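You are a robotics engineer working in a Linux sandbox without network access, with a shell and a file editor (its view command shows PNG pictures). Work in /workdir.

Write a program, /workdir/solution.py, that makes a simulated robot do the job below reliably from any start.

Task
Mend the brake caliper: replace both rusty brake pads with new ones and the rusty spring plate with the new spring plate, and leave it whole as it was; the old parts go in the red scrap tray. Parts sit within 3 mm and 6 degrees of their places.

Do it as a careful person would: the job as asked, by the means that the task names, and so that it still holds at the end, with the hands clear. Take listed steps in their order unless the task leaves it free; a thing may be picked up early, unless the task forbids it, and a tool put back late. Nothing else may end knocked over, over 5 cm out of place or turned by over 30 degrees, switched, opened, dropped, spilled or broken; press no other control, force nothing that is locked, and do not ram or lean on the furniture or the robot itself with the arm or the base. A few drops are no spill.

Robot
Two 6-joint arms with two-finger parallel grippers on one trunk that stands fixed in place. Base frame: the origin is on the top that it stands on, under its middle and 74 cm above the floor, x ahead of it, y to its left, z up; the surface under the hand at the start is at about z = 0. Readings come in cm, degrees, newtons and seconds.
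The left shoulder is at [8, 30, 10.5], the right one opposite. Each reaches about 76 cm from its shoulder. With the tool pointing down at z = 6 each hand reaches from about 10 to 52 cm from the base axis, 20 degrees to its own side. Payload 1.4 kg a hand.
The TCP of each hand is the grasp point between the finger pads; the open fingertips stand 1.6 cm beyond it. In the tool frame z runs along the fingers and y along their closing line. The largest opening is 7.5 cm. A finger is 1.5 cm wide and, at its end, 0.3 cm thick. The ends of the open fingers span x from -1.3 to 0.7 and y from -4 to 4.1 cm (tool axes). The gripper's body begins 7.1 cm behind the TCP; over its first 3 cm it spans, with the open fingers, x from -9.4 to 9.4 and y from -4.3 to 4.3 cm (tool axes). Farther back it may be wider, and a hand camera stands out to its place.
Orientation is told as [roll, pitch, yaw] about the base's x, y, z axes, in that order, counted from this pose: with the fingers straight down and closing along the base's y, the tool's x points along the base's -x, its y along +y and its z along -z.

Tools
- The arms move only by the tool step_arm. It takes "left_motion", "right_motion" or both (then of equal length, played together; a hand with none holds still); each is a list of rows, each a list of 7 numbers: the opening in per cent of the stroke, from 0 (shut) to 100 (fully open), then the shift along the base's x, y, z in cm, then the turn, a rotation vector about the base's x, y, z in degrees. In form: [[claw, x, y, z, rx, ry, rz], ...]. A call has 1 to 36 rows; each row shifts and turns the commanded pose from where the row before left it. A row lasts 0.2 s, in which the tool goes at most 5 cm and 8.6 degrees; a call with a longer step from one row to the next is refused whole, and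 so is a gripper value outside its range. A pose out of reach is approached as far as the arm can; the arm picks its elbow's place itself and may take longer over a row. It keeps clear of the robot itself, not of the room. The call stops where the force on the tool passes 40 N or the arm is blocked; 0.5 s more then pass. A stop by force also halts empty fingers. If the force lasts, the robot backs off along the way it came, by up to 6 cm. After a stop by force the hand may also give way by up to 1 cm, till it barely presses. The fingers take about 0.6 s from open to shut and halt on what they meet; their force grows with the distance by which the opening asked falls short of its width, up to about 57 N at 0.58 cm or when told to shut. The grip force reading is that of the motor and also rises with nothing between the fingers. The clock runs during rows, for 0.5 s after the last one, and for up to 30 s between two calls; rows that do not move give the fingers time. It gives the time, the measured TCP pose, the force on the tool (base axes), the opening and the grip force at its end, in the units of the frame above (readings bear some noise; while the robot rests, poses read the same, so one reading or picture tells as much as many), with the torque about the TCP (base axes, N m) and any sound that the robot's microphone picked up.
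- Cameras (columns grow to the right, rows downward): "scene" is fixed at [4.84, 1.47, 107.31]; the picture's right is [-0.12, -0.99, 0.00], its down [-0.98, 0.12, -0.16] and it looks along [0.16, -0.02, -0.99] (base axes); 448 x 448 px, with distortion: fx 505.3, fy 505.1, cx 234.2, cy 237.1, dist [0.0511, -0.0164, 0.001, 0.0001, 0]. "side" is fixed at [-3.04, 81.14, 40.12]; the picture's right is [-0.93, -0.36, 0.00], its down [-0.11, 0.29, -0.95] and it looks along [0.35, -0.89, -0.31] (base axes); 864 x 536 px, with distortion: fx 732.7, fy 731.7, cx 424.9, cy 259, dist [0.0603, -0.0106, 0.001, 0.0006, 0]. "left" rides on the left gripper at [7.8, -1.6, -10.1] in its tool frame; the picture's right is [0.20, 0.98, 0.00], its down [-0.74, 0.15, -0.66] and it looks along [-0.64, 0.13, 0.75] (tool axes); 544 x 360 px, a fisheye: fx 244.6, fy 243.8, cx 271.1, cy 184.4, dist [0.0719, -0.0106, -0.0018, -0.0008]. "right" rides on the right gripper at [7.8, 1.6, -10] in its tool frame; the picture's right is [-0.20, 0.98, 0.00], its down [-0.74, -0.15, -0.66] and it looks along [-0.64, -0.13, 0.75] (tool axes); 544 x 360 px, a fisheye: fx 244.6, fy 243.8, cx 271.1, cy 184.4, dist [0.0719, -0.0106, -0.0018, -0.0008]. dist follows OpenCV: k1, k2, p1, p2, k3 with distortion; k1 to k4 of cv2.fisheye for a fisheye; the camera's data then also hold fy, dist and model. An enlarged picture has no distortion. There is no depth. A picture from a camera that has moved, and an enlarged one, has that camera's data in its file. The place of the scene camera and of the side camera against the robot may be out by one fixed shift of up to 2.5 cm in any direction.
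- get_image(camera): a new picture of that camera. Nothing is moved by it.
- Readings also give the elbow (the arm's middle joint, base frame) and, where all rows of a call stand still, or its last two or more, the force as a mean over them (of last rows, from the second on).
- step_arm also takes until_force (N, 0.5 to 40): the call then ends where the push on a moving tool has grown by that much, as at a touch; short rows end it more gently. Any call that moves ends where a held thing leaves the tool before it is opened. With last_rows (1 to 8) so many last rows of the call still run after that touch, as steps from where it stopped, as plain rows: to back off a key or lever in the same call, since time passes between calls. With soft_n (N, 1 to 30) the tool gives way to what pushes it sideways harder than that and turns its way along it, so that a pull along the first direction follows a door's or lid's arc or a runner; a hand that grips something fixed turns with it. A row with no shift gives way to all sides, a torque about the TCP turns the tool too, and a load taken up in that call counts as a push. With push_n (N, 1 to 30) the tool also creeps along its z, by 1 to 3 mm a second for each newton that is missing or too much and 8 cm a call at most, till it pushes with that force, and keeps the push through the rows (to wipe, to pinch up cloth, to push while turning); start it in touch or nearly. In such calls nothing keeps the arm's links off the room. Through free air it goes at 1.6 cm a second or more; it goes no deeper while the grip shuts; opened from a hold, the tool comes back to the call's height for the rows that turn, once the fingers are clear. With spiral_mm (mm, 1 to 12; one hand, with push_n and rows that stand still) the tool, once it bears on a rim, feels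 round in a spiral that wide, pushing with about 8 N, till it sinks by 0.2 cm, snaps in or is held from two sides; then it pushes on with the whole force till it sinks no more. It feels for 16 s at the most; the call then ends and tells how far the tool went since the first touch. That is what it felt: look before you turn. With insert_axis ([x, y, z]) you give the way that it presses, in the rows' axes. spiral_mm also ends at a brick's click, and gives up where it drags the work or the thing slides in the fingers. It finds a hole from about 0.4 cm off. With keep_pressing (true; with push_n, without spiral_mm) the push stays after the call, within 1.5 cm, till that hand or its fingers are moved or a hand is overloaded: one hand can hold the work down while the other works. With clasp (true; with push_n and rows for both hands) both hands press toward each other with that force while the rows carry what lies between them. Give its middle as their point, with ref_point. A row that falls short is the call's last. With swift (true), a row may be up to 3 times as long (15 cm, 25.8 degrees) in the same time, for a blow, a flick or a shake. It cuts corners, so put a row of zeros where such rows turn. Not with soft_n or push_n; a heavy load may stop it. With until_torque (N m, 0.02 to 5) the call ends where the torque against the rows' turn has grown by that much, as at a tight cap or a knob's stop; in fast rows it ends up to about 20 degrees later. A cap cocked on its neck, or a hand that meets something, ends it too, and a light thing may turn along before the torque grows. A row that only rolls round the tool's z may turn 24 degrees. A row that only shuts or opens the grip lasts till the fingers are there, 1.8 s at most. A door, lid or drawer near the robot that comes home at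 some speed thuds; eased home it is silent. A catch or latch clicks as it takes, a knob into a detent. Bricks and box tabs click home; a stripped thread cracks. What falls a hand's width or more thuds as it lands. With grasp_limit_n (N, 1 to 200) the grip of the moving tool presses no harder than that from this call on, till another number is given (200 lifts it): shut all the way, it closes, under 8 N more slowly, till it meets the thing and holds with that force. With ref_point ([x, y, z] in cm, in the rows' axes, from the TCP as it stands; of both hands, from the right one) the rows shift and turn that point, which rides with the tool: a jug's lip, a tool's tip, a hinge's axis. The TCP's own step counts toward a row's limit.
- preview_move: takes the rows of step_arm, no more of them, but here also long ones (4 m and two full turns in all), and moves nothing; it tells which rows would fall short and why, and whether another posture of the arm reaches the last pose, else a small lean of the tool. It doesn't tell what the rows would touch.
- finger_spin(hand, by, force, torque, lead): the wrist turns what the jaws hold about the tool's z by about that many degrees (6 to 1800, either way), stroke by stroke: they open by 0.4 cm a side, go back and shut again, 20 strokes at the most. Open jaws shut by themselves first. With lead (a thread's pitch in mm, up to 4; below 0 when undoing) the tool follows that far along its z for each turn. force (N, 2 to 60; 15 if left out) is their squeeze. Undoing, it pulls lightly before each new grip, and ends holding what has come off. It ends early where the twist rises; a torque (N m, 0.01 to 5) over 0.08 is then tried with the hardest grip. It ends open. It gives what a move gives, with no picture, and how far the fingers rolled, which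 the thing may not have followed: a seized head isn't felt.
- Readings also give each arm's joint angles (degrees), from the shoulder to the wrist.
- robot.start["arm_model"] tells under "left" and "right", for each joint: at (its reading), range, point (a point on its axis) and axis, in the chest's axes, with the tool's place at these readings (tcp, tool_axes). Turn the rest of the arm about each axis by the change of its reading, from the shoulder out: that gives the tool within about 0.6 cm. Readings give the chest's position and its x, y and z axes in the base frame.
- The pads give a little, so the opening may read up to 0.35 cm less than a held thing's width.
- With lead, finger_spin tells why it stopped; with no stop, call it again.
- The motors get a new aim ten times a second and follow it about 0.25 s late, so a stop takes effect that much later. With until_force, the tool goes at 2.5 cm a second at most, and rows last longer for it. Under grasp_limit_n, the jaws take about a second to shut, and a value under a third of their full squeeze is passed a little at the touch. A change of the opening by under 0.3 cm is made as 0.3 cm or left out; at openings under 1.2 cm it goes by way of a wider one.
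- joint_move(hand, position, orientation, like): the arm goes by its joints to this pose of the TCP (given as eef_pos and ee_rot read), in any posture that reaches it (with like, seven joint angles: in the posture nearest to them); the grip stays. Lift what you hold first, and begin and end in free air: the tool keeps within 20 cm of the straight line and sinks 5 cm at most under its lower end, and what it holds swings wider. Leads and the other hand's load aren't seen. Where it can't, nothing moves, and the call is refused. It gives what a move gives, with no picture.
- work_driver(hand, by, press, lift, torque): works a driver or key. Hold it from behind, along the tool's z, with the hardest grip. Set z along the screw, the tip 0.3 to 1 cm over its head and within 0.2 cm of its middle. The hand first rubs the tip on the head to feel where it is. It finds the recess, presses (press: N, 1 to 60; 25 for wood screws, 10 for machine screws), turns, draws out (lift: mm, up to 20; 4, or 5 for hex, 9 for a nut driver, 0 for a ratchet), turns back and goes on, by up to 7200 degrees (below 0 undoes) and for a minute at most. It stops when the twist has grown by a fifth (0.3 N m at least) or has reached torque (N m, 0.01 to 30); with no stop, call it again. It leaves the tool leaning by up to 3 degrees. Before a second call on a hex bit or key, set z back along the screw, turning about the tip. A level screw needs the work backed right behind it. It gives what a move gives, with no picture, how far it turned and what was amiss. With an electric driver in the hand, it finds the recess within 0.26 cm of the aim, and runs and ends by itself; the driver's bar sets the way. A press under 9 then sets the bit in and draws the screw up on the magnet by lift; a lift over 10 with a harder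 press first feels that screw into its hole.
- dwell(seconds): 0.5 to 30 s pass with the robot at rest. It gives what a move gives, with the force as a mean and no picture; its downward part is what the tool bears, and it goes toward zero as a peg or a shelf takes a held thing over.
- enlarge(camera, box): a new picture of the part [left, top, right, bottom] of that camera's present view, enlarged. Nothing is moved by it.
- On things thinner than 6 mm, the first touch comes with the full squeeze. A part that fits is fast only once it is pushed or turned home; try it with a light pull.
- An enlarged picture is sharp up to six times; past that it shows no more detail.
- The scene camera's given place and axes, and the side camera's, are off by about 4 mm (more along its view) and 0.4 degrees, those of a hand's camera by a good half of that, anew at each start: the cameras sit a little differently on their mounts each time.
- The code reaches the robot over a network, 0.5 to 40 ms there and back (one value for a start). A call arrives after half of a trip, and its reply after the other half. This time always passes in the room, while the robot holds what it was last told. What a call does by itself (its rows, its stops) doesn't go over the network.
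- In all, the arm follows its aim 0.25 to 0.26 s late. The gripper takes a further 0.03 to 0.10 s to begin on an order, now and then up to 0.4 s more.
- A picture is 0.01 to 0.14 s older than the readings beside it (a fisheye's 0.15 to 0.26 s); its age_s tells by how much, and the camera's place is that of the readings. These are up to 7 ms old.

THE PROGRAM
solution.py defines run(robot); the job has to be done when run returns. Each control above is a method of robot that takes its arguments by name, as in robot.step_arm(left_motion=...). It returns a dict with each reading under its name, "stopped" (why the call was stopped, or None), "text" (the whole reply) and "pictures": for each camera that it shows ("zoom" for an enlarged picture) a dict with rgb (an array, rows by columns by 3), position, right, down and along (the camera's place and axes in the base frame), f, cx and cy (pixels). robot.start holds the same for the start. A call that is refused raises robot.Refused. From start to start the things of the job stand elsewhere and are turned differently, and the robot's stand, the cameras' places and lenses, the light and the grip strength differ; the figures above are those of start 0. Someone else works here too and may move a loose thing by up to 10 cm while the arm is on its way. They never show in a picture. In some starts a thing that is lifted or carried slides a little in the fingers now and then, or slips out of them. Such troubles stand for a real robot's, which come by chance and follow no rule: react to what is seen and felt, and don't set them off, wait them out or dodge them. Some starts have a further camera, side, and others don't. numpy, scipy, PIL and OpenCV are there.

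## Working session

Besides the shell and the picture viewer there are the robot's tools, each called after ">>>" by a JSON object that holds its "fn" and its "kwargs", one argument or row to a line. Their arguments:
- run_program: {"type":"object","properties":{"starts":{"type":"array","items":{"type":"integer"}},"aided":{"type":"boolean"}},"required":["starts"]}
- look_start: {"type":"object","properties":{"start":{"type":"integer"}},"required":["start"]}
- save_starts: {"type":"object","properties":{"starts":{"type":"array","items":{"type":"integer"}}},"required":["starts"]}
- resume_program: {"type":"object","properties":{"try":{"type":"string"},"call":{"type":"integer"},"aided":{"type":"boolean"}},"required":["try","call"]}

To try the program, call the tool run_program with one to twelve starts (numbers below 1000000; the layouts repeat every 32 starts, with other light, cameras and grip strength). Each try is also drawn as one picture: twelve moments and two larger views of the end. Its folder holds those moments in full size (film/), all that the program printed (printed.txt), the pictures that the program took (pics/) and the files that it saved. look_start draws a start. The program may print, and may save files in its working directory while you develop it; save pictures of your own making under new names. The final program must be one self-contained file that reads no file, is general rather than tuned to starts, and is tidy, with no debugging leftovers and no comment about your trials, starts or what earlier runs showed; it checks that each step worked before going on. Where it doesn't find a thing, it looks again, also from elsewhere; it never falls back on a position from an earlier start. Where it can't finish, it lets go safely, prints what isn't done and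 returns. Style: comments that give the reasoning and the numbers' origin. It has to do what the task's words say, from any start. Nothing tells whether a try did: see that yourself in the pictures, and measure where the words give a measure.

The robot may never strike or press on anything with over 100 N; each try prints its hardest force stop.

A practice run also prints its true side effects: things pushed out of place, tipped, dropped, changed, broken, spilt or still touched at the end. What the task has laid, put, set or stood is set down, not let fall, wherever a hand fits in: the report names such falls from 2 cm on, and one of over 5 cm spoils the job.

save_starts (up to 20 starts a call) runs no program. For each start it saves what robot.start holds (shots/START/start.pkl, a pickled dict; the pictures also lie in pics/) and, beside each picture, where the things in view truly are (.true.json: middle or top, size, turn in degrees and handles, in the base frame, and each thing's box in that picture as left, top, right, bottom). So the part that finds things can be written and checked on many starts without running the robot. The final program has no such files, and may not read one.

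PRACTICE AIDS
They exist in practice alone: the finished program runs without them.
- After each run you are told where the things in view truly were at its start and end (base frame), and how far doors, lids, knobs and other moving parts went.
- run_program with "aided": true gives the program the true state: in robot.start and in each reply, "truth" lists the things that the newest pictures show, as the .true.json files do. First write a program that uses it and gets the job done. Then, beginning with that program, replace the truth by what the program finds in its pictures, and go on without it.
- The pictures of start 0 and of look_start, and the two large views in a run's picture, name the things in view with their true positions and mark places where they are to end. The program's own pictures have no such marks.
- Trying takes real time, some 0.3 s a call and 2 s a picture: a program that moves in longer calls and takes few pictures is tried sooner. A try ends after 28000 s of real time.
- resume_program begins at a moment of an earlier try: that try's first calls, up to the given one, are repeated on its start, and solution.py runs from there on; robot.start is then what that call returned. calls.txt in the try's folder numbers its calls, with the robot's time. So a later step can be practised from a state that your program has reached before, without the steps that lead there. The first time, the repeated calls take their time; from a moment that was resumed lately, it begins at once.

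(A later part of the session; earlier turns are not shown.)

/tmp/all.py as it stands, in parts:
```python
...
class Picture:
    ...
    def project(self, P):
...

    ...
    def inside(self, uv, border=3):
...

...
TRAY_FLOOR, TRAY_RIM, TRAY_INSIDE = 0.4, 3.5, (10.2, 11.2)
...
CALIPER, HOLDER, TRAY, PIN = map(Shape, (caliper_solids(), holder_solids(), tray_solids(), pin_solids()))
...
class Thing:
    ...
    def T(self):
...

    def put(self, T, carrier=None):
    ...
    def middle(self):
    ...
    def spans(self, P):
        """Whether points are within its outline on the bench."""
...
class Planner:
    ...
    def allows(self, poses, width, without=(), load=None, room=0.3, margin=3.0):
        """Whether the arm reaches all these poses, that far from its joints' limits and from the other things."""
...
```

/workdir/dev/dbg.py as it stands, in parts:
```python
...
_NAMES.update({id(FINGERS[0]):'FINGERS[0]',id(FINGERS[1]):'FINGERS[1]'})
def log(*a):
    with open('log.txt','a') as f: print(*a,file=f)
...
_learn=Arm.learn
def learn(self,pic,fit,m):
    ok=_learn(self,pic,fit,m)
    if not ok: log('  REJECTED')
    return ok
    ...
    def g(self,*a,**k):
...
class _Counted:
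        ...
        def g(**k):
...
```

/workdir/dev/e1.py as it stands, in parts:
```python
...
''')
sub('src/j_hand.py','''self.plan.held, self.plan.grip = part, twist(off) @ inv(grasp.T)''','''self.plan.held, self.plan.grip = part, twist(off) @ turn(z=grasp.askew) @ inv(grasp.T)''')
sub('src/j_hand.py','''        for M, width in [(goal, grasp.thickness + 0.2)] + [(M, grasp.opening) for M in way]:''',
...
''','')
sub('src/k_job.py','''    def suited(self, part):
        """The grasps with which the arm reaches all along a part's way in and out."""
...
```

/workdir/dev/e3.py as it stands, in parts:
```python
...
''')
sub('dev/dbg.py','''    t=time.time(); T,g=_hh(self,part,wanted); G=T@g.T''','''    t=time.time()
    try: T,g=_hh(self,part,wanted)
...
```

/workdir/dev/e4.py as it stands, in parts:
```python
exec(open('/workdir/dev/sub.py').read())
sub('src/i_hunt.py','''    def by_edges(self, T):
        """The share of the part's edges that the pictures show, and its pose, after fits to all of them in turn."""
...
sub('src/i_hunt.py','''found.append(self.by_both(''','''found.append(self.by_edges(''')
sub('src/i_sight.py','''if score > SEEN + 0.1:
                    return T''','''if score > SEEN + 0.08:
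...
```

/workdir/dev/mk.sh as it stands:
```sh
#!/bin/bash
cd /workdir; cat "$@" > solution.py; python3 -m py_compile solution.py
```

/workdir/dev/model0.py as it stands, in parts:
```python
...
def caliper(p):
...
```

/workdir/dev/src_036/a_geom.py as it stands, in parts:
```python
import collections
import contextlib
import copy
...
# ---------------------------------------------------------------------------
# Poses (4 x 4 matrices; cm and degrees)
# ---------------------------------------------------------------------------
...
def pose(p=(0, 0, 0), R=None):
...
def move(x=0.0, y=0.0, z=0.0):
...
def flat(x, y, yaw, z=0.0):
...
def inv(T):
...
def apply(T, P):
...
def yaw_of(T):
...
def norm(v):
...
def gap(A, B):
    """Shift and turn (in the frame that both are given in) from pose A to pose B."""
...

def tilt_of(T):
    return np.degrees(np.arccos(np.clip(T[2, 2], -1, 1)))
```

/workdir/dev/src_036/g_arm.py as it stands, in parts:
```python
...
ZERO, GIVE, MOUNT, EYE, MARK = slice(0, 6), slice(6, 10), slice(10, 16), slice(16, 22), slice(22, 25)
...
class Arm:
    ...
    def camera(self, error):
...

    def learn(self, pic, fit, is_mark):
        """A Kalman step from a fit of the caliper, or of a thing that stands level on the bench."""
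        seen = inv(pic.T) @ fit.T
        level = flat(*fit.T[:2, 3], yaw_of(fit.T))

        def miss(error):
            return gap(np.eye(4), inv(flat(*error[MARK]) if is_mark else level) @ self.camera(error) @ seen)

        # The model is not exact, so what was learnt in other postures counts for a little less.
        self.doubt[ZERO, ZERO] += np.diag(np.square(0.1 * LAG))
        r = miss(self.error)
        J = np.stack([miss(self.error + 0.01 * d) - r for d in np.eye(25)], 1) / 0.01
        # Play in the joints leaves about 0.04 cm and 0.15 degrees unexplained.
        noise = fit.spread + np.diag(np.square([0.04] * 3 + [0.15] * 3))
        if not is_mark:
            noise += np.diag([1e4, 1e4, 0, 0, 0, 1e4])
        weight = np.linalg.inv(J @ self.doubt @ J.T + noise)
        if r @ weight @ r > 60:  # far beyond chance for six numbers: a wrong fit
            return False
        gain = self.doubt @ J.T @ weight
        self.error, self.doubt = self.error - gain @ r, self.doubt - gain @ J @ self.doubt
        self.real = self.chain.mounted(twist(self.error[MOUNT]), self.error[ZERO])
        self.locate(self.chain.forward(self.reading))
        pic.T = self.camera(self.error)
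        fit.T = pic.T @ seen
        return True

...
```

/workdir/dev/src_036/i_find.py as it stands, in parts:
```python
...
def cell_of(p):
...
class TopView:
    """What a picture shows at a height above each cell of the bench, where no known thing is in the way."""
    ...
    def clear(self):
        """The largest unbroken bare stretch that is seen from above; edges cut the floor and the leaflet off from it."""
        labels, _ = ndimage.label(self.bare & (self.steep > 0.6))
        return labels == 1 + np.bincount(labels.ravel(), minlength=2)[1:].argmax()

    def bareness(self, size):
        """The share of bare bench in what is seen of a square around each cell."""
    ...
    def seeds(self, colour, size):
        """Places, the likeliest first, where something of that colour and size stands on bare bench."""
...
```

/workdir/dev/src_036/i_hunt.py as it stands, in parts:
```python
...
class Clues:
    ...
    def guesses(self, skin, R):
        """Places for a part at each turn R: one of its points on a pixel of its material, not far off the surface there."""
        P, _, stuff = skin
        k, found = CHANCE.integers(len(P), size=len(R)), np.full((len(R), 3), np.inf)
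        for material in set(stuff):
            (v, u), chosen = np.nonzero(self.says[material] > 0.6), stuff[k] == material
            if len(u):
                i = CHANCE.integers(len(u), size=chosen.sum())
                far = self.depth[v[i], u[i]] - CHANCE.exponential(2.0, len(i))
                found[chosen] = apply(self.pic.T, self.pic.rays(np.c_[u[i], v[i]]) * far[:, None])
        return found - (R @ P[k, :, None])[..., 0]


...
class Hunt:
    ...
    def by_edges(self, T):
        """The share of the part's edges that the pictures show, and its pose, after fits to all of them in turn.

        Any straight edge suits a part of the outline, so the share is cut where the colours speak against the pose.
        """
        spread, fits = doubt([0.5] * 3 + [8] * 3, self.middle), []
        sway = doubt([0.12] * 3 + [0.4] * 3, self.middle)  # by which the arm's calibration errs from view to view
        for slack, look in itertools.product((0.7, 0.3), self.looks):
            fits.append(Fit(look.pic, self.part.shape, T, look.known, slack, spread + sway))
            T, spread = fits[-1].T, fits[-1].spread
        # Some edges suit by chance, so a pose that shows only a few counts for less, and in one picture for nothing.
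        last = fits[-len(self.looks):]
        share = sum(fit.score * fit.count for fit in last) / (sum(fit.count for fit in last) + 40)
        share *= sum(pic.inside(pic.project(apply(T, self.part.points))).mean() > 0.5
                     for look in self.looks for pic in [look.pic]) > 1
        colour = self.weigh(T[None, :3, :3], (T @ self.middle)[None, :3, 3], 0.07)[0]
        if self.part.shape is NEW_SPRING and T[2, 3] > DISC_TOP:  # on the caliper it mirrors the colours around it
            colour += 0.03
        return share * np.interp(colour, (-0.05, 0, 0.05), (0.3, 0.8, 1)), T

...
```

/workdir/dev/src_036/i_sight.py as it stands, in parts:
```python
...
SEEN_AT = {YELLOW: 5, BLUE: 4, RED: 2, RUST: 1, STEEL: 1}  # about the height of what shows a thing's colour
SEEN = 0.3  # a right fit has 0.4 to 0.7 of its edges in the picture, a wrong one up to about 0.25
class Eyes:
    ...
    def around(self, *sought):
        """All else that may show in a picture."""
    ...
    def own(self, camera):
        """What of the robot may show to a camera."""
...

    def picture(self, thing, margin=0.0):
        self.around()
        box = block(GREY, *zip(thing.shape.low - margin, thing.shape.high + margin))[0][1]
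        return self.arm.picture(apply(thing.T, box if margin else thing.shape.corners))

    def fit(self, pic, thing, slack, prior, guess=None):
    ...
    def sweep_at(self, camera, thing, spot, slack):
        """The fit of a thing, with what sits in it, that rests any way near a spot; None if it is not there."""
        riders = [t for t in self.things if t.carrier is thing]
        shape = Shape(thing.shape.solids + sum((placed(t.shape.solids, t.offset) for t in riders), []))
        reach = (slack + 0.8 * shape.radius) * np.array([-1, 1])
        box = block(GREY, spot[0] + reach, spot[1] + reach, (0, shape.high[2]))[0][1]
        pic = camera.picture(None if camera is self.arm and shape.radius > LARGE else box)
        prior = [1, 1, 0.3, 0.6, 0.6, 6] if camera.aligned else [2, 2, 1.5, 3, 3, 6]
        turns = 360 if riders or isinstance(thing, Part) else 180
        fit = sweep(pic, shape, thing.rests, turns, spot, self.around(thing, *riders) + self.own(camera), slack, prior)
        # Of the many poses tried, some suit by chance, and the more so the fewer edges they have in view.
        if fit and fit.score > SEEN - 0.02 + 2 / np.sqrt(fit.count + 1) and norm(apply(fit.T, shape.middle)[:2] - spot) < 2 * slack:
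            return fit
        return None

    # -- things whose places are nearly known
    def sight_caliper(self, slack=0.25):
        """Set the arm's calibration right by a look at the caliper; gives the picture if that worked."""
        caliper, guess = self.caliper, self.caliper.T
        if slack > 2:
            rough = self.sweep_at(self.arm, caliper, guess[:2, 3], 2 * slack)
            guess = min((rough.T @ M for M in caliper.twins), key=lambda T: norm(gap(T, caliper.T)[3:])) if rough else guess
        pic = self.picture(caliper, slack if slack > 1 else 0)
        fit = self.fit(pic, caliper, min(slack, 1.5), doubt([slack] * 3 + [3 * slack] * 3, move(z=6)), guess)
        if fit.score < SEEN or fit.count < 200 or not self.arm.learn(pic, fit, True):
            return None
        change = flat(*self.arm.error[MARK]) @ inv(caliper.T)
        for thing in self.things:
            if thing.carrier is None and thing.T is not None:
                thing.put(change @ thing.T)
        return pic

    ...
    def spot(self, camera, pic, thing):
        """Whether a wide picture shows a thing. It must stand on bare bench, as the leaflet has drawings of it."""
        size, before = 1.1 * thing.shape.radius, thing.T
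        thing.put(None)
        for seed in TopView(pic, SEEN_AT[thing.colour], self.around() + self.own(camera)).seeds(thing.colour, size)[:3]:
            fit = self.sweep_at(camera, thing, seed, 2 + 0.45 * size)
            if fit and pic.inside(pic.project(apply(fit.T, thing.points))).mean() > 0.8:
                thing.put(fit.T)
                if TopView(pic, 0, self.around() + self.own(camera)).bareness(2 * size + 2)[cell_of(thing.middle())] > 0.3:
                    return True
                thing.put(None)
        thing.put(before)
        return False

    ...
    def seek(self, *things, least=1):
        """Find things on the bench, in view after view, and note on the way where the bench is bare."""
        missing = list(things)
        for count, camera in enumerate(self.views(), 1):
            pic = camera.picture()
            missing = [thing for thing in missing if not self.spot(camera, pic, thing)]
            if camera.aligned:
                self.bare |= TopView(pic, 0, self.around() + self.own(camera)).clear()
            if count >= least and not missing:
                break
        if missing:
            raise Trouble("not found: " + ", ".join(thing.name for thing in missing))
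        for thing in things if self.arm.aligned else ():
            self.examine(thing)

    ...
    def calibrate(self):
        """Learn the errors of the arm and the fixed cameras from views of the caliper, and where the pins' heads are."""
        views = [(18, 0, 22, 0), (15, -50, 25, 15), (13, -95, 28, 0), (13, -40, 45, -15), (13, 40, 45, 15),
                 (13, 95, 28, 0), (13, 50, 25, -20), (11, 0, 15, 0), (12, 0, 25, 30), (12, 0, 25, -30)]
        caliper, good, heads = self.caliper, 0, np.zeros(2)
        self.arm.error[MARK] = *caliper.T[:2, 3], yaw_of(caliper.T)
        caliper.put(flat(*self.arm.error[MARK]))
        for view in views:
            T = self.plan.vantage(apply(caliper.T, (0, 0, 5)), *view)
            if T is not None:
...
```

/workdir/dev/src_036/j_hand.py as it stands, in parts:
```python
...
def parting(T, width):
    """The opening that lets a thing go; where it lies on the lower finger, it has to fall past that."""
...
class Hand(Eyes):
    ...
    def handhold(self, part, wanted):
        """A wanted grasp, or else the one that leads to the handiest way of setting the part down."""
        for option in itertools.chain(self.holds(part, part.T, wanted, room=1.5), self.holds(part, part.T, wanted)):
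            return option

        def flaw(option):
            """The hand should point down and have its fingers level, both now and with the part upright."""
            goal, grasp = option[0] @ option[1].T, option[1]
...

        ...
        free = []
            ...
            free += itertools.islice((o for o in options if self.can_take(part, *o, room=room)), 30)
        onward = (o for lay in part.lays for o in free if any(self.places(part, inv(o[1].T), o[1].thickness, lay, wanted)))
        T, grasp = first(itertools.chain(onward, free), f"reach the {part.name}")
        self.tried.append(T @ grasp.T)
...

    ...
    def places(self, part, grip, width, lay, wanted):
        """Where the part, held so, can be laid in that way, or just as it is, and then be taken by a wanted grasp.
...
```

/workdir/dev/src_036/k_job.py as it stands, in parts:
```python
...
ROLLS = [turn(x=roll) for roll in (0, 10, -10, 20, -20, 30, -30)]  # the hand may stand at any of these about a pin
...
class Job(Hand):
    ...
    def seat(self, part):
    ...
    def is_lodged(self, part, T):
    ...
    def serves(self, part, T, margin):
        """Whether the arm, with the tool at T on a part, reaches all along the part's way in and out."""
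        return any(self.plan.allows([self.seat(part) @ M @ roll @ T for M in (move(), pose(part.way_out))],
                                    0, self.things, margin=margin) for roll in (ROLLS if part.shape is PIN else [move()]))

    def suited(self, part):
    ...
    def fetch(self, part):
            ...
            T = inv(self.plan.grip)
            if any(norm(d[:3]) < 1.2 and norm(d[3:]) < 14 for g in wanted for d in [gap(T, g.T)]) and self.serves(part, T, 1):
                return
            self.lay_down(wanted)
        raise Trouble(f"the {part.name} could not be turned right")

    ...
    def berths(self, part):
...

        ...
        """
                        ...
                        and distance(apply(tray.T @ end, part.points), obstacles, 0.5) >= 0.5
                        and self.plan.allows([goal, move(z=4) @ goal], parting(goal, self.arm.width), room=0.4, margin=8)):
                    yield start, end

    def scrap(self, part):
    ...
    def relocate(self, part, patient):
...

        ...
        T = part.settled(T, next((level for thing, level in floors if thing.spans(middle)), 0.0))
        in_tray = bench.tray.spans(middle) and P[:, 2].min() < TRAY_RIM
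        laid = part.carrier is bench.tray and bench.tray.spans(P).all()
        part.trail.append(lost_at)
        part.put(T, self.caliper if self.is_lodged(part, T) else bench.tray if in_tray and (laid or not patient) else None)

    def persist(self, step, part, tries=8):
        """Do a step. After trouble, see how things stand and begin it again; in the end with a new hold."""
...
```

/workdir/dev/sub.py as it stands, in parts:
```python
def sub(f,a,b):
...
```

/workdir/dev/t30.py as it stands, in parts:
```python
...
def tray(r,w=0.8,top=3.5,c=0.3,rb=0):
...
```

```bash
cd /workdir; cat > /tmp/tidy.py <<'E'
exec(open('dev/sub.py').read())
sub('src/a_geom.py','import collections\n','''"""Mend the brake caliper.

The arm nearer to the caliper does all the work: it pulls the two pins and lays them on the bench, lays the
rusty spring plate and pads in the tray, fits the new ones, and pushes the pins home again.

Every thing has a model of convex solids, which is fitted to the edges in the cameras' pictures. The arm's
readings are off by degrees, so the arm is first calibrated on the caliper, and again before each fine move.
Each step is checked by the grip's width, the arm's lag and a picture. After trouble, the part is searched
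for, taken up from however it lies, and the step is begun again.

Lengths are in cm, angles in degrees, forces in N.
"""

import collections
''')
sub('src/a_geom.py','# Poses (4 x 4 matrices; cm and degrees)','# Poses (4 x 4 matrices)')
sub('src/a_geom.py','''def tilt_of(T):
    return np.degrees(np.arccos(np.clip(T[2, 2], -1, 1)))


''','')
sub('dev/dbg.py','def log(*a):','def tilt_of(T): return np.degrees(np.arccos(np.clip(T[2, 2], -1, 1)))\ndef log(*a):')
sub('dev/dbg.py','''def learn(self,pic,fit,m):
    ok=_learn(self,pic,fit,m)''','''def learn(self,pic,fit):
    ok=_learn(self,pic,fit)''')
sub('src/g_arm.py','''    def learn(self, pic, fit, is_mark):
        """A Kalman step from a fit of the caliper, or of a thing that stands level on the bench."""
        seen = inv(pic.T) @ fit.T
        level = flat(*fit.T[:2, 3], yaw_of(fit.T))

        def miss(error):
            return gap(np.eye(4), inv(flat(*error[MARK]) if is_mark else level) @ self.camera(error) @ seen)
''','''    def learn(self, pic, fit):
        """A Kalman step from a fit of the caliper; tells whether the fit could be believed."""
        seen = inv(pic.T) @ fit.T

        def miss(error):
            return gap(np.eye(4), inv(flat(*error[MARK])) @ self.camera(error) @ seen)
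''')
sub('src/g_arm.py','''        if not is_mark:
            noise += np.diag([1e4, 1e4, 0, 0, 0, 1e4])
''','')
sub('src/i_sight.py','self.arm.learn(pic, fit, True)','self.arm.learn(pic, fit)')
sub('src/i_find.py','"""The largest unbroken bare stretch that is seen from above; edges cut the floor and the leaflet off from it."""',
 '"""The largest unbroken bare stretch that is seen from above; edges cut the floor and the leaflet off."""')
sub('src/i_hunt.py','"""Places for a part at each turn R: one of its points on a pixel of its material, not far off the surface there."""',
 '"""Places for a part at each turn R: one of its points on a pixel of its material, near the surface there."""')
sub('src/i_sight.py','''        if fit and fit.score > SEEN - 0.02 + 2 / np.sqrt(fit.count + 1) and norm(apply(fit.T, shape.middle)[:2] - spot) < 2 * slack:
            return fit
        return None
''','''        sure = fit and fit.score > SEEN - 0.02 + 2 / np.sqrt(fit.count + 1)
        return fit if sure and norm(apply(fit.T, shape.middle)[:2] - spot) < 2 * slack else None
''')
sub('src/i_sight.py','''            guess = min((rough.T @ M for M in caliper.twins), key=lambda T: norm(gap(T, caliper.T)[3:])) if rough else guess
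''','''            if rough:
                guess = min((rough.T @ M for M in caliper.twins), key=lambda T: norm(gap(T, caliper.T)[3:]))
''')
sub('src/i_sight.py','''                if TopView(pic, 0, self.around() + self.own(camera)).bareness(2 * size + 2)[cell_of(thing.middle())] > 0.3:
''','''                if self.top_view(camera, pic).bareness(2 * size + 2)[cell_of(thing.middle())] > 0.3:
''')
sub('src/i_sight.py','''        for seed in TopView(pic, SEEN_AT[thing.colour], self.around() + self.own(camera)).seeds(thing.colour, size)[:3]:
''','''        for seed in self.top_view(camera, pic, SEEN_AT[thing.colour]).seeds(thing.colour, size)[:3]:
''')
sub('src/i_sight.py','''                self.bare |= TopView(pic, 0, self.around() + self.own(camera)).clear()
''','''                self.bare |= self.top_view(camera, pic).clear()
''')
sub('src/i_sight.py','''    def picture(self, thing, margin=0.0):
''','''    def top_view(self, camera, pic, height=0):
        return TopView(pic, height, self.around() + self.own(camera))

    def picture(self, thing, margin=0.0):
''')
sub('src/i_sight.py','"""Learn the errors of the arm and the fixed cameras from views of the caliper, and where the pins\' heads are."""',
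 '"""From views of the caliper, learn the errors of the arm and the fixed cameras, and the pins\' heads\' side."""')
sub('src/j_hand.py','''        onward = (o for lay in part.lays for o in free if any(self.places(part, inv(o[1].T), o[1].thickness, lay, wanted)))
''','''        onward = ((T, grasp) for lay in part.lays for T, grasp in free
                  if any(self.places(part, inv(grasp.T), grasp.thickness, lay, wanted)))
''')
sub('src/k_job.py','''        return any(self.plan.allows([self.seat(part) @ M @ roll @ T for M in (move(), pose(part.way_out))],
                                    0, self.things, margin=margin) for roll in (ROLLS if part.shape is PIN else [move()]))
''','''        ends = [self.seat(part), self.seat(part) @ pose(part.way_out)]
        return any(self.plan.allows([end @ roll @ T for end in ends], 0, self.things, margin=margin)
                   for roll in (ROLLS if part.shape is PIN else [move()]))
''')
sub('src/k_job.py','''            if any(norm(d[:3]) < 1.2 and norm(d[3:]) < 14 for g in wanted for d in [gap(T, g.T)]) and self.serves(part, T, 1):
                return
''','''            misses = [gap(T, grasp.T) for grasp in wanted]
            if any(norm(d[:3]) < 1.2 and norm(d[3:]) < 14 for d in misses) and self.serves(part, T, 1):
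                return
''')
sub('src/k_job.py','''                        and self.plan.allows([goal, move(z=4) @ goal], parting(goal, self.arm.width), room=0.4, margin=8)):
''','''                        and self.plan.allows([goal, move(z=4) @ goal], parting(goal, self.arm.width),
                                             room=0.4, margin=8)):
''')
sub('src/k_job.py','''        in_tray = bench.tray.spans(middle) and P[:, 2].min() < TRAY_RIM
        laid = part.carrier is bench.tray and bench.tray.spans(P).all()
        part.trail.append(lost_at)
        part.put(T, self.caliper if self.is_lodged(part, T) else bench.tray if in_tray and (laid or not patient) else None)
''','''        in_tray = bench.tray.spans(middle) and P[:, 2].min() < TRAY_RIM
        laid = part.carrier is bench.tray and bench.tray.spans(P).all()
        scrapped = in_tray and (laid or not patient)
        part.trail.append(lost_at)
        part.put(T, self.caliper if self.is_lodged(part, T) else bench.tray if scrapped else None)
''')
sub('src/i_hunt.py','''        share *= sum(pic.inside(pic.project(apply(T, self.part.points))).mean() > 0.5
                     for look in self.looks for pic in [look.pic]) > 1
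''','''        P = apply(T, self.part.points)
        share *= sum(look.pic.inside(look.pic.project(P)).mean() > 0.5 for look in self.looks) > 1
''')
E
python3 /tmp/tidy.py; awk 'length>120{print FILENAME":"FNR": "length}' src/*.py; grep -n "learn" dev/mock.py dev/lib.py dev/resume.py; cat dev/lib.py | head -30; cat dev/mock_all.txt
```

```text
import glob,pickle,sys,time,json,os
from PIL import Image
for _f in sorted(glob.glob('/workdir/src/*.py')): exec(compile(open(_f).read(),_f,'exec'))
np.set_printoptions(precision=2,suppress=True,linewidth=170)
def draw(pic,shape,T,others=(),scale=1,img=None,count=2500,col=(0,255,0)):
    e=Edges(pic,shape,T,others,count)
    im=cv2.resize(pic.rgb,None,fx=scale,fy=scale,interpolation=cv2.INTER_CUBIC) if img is None else img
    for u in (e.uv+.5)*scale-.5: im[int(round(u[1])),int(round(u[0]))]=col
    return im
def mont(ims,cols,out='/workdir/dev/m.png'):
    w=max(i.shape[1] for i in ims);h=max(i.shape[0] for i in ims)
    W=np.zeros((h*((len(ims)+cols-1)//cols),w*cols,3),np.uint8)
    for j,i in enumerate(ims): W[(j//cols)*h:(j//cols)*h+i.shape[0],(j%cols)*w:(j%cols)*w+i.shape[1]]=i
    Image.fromarray(W).save(out)
def true_pose(truth,name,k=0):
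    t=[x for x in truth if x['name']==name][k]
    return flat(t['centre'][0],t['centre'][1],t['yaw'])
def all_truth(k):
    tr={}
    for f in sorted(glob.glob(f'/workdir/shots/{k}/pics/*.true.json')):
        for x in json.load(open(f))['things']: tr[x['name']]=x
    return tr
DBG=dict(calls=0); log=lambda *a:None
def loadfit(f):
    d=pickle.load(open(f,'rb')); p=Picture.__new__(Picture); p.__dict__=d['pic']
    if p.rgb.ndim<3: p.rgb=cv2.imdecode(p.rgb,1)
    d['pic']=p; d['shape']=eval(d['shape']); d['others']=[(eval(n),M) for n,M in d['others'] if n]; return d
def loadview(f):
    d=pickle.load(open(f,'rb')); p=Picture.__new__(Picture); p.__dict__=d['pic']; p.rgb=cv2.imdecode(p.rgb,1); return p,[(eval(n),M) for n,M in d['others'] if n]
def loadlooks(f):
0 8s 269 1247 ['pin[33, 47]', 'pin[20, 54]', '[-8, -6]', '[9, 6]', '[9, -6]', 'regrasp new spring plate']
1 7s 253 1138 ['pin[16, 0]', 'pin[39, 50]', '[-8, -6]', '[9, 6]', '[9, -6]']
2 7s 254 1126 ['pin[29, 53]', 'pin[16, 0]', '[-8, -6]', '[9, 6]', '[9, -6]']
3 6s 270 1141 ['pin[33, -43]', 'pin[23, -54]', '[-8, -6]', '[10, 5]', '[10, -6]', 'regrasp new pad']
4 5s 251 1078 ['pin[29, -50]', 'pin[19, 6]', '[-8, -6]', '[10, 5]', '[10, -6]']
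5 7s 254 1186 ['pin[33, 43]', 'pin[23, 54]', '[-8, -6]', '[9, 6]', '[9, -6]']
```

```bash
cd /workdir; sleep 200; cat dev/mock_all.txt; dev/mk.sh src/*.py dev/state.py dev/dbg.py; timeout 100 python3 dev/mock.py 25
```

```text
0 8s 269 1247 ['pin[33, 47]', 'pin[20, 54]', '[-8, -6]', '[9, 6]', '[9, -6]', 'regrasp new spring plate']
1 7s 253 1138 ['pin[16, 0]', 'pin[39, 50]', '[-8, -6]', '[9, 6]', '[9, -6]']
2 7s 254 1126 ['pin[29, 53]', 'pin[16, 0]', '[-8, -6]', '[9, 6]', '[9, -6]']
3 6s 270 1141 ['pin[33, -43]', 'pin[23, -54]', '[-8, -6]', '[10, 5]', '[10, -6]', 'regrasp new pad']
4 5s 251 1078 ['pin[29, -50]', 'pin[19, 6]', '[-8, -6]', '[10, 5]', '[10, -6]']
5 7s 254 1186 ['pin[33, 43]', 'pin[23, 54]', '[-8, -6]', '[9, 6]', '[9, -6]']
6 7s 252 1108 ['pin[30, 47]', 'pin[16, 0]', '[-8, -6]', '[9, 6]', '[9, -6]']
7 7s 254 1211 ['pin[39, 50]', 'pin[26, 53]', '[-8, -6]', '[9, 6]', '[9, -6]']
8 6s 254 1099 ['pin[33, -43]', 'pin[23, -54]', '[-8, -6]', '[10, 5]', '[10, -6]', 'begin near leaflet 2.7']
9 5s 254 1086 ['pin[33, -43]', 'pin[23, -54]', '[-8, -6]', '[10, 5]', '[10, -6]', 'begin near leaflet 0.0']
10 7s 256 1180 ['pin[26, 50]', 'pin[33, 37]', '[-8, -6]', '[9, 6]', '[9, -6]']
11 7s 253 1109 ['pin[20, 54]', 'pin[16, 0]', '[-8, -6]', '[9, 6]', '[9, -6]']
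12 6s 253 1062 ['pin[33, -43]', 'pin[23, -54]', '[-8, -6]', '[10, 5]', '[10, -6]']
13 6s 253 1054 ['pin[33, -43]', 'pin[23, -54]', '[-8, -6]', '[10, 5]', '[10, -6]', 'begin near caliper cle 2.9']
14 8s 254 1214 ['pin[33, 50]', 'pin[20, 54]', '[-8, -6]', '[9, 6]', '[9, -6]']
15 9s 269 1266 ['pin[33, 50]', 'pin[20, 54]', '[-8, -6]', '[9, 6]', '[9, -6]', 'regrasp new spring plate']
16 6s 260 1105 ['pin[29, -50]', 'pin[20, -54]', '[-8, -6]', '[10, 5]', '[10, -6]']
17 6s 254 1086 ['pin[33, -43]', 'pin[23, -54]', '[-8, -6]', '[10, 5]', '[10, -6]', 'begin near leaflet -1.5']
18 7s 254 1134 ['pin[26, 53]', 'pin[16, 0]', '[-8, -6]', '[9, 6]', '[9, -6]']
19 8s 254 1209 ['pin[39, 50]', 'pin[23, 54]', '[-8, -6]', '[9, 6]', '[9, -6]']
20 7s 253 1144 ['pin[33, -40]', 'pin[29, -53]', '[-5, -9]', '[4, 10]', '[2, 1]']
21 7s 254 1184 ['pin[33, 43]', 'pin[23, 54]', '[-8, -6]', '[9, 6]', '[9, -6]']
22 8s 269 1261 ['pin[39, 46]', 'pin[23, 54]', '[-8, -6]', '[9, 6]', '[9, -6]', 'regrasp new spring plate']
23 7s 256 1230 ['pin[23, 54]', 'pin[35, 53]', '[-8, -6]', '[9, 6]', '[9, -6]']
24 8s 255 1252 ['pin[33, 47]', 'pin[20, 54]', '[-8, -6]', '[9, 6]', '[9, -6]']
25 6s 254 1130 ['pin[33, -43]', 'pin[23, -54]', '[-8, -6]', '[10, 5]', '[10, -6]', 'begin near leaflet -1.1']
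26 7s 254 1124 ['pin[23, 54]', 'pin[16, 0]', '[-8, -6]', '[9, 6]', '[9, -6]']
27 7s 255 1239 ['pin[33, 47]', 'pin[20, 54]', '[-8, -6]', '[9, 6]', '[9, -6]']
28 7s 253 1130 ['pin[20, 54]', 'pin[16, 0]', '[-8, -6]', '[9, 6]', '[9, -6]']
29 7s 255 1227 ['pin[30, 44]', 'pin[23, 54]', '[-8, -6]', '[9, 6]', '[9, -6]']
30 7s 254 1216 ['pin[33, 43]', 'pin[23, 54]', '[-8, -6]', '[9, 6]', '[9, -6]']
31 7s 254 1180 ['pin[33, 40]', 'pin[29, 53]', '[-8, -6]', '[9, 6]', '[9, -6]']
25 6s 254 1130 ['pin[33, -43]', 'pin[23, -54]', '[-8, -6]', '[10, 5]', '[10, -6]', 'begin near leaflet -1.1']
```

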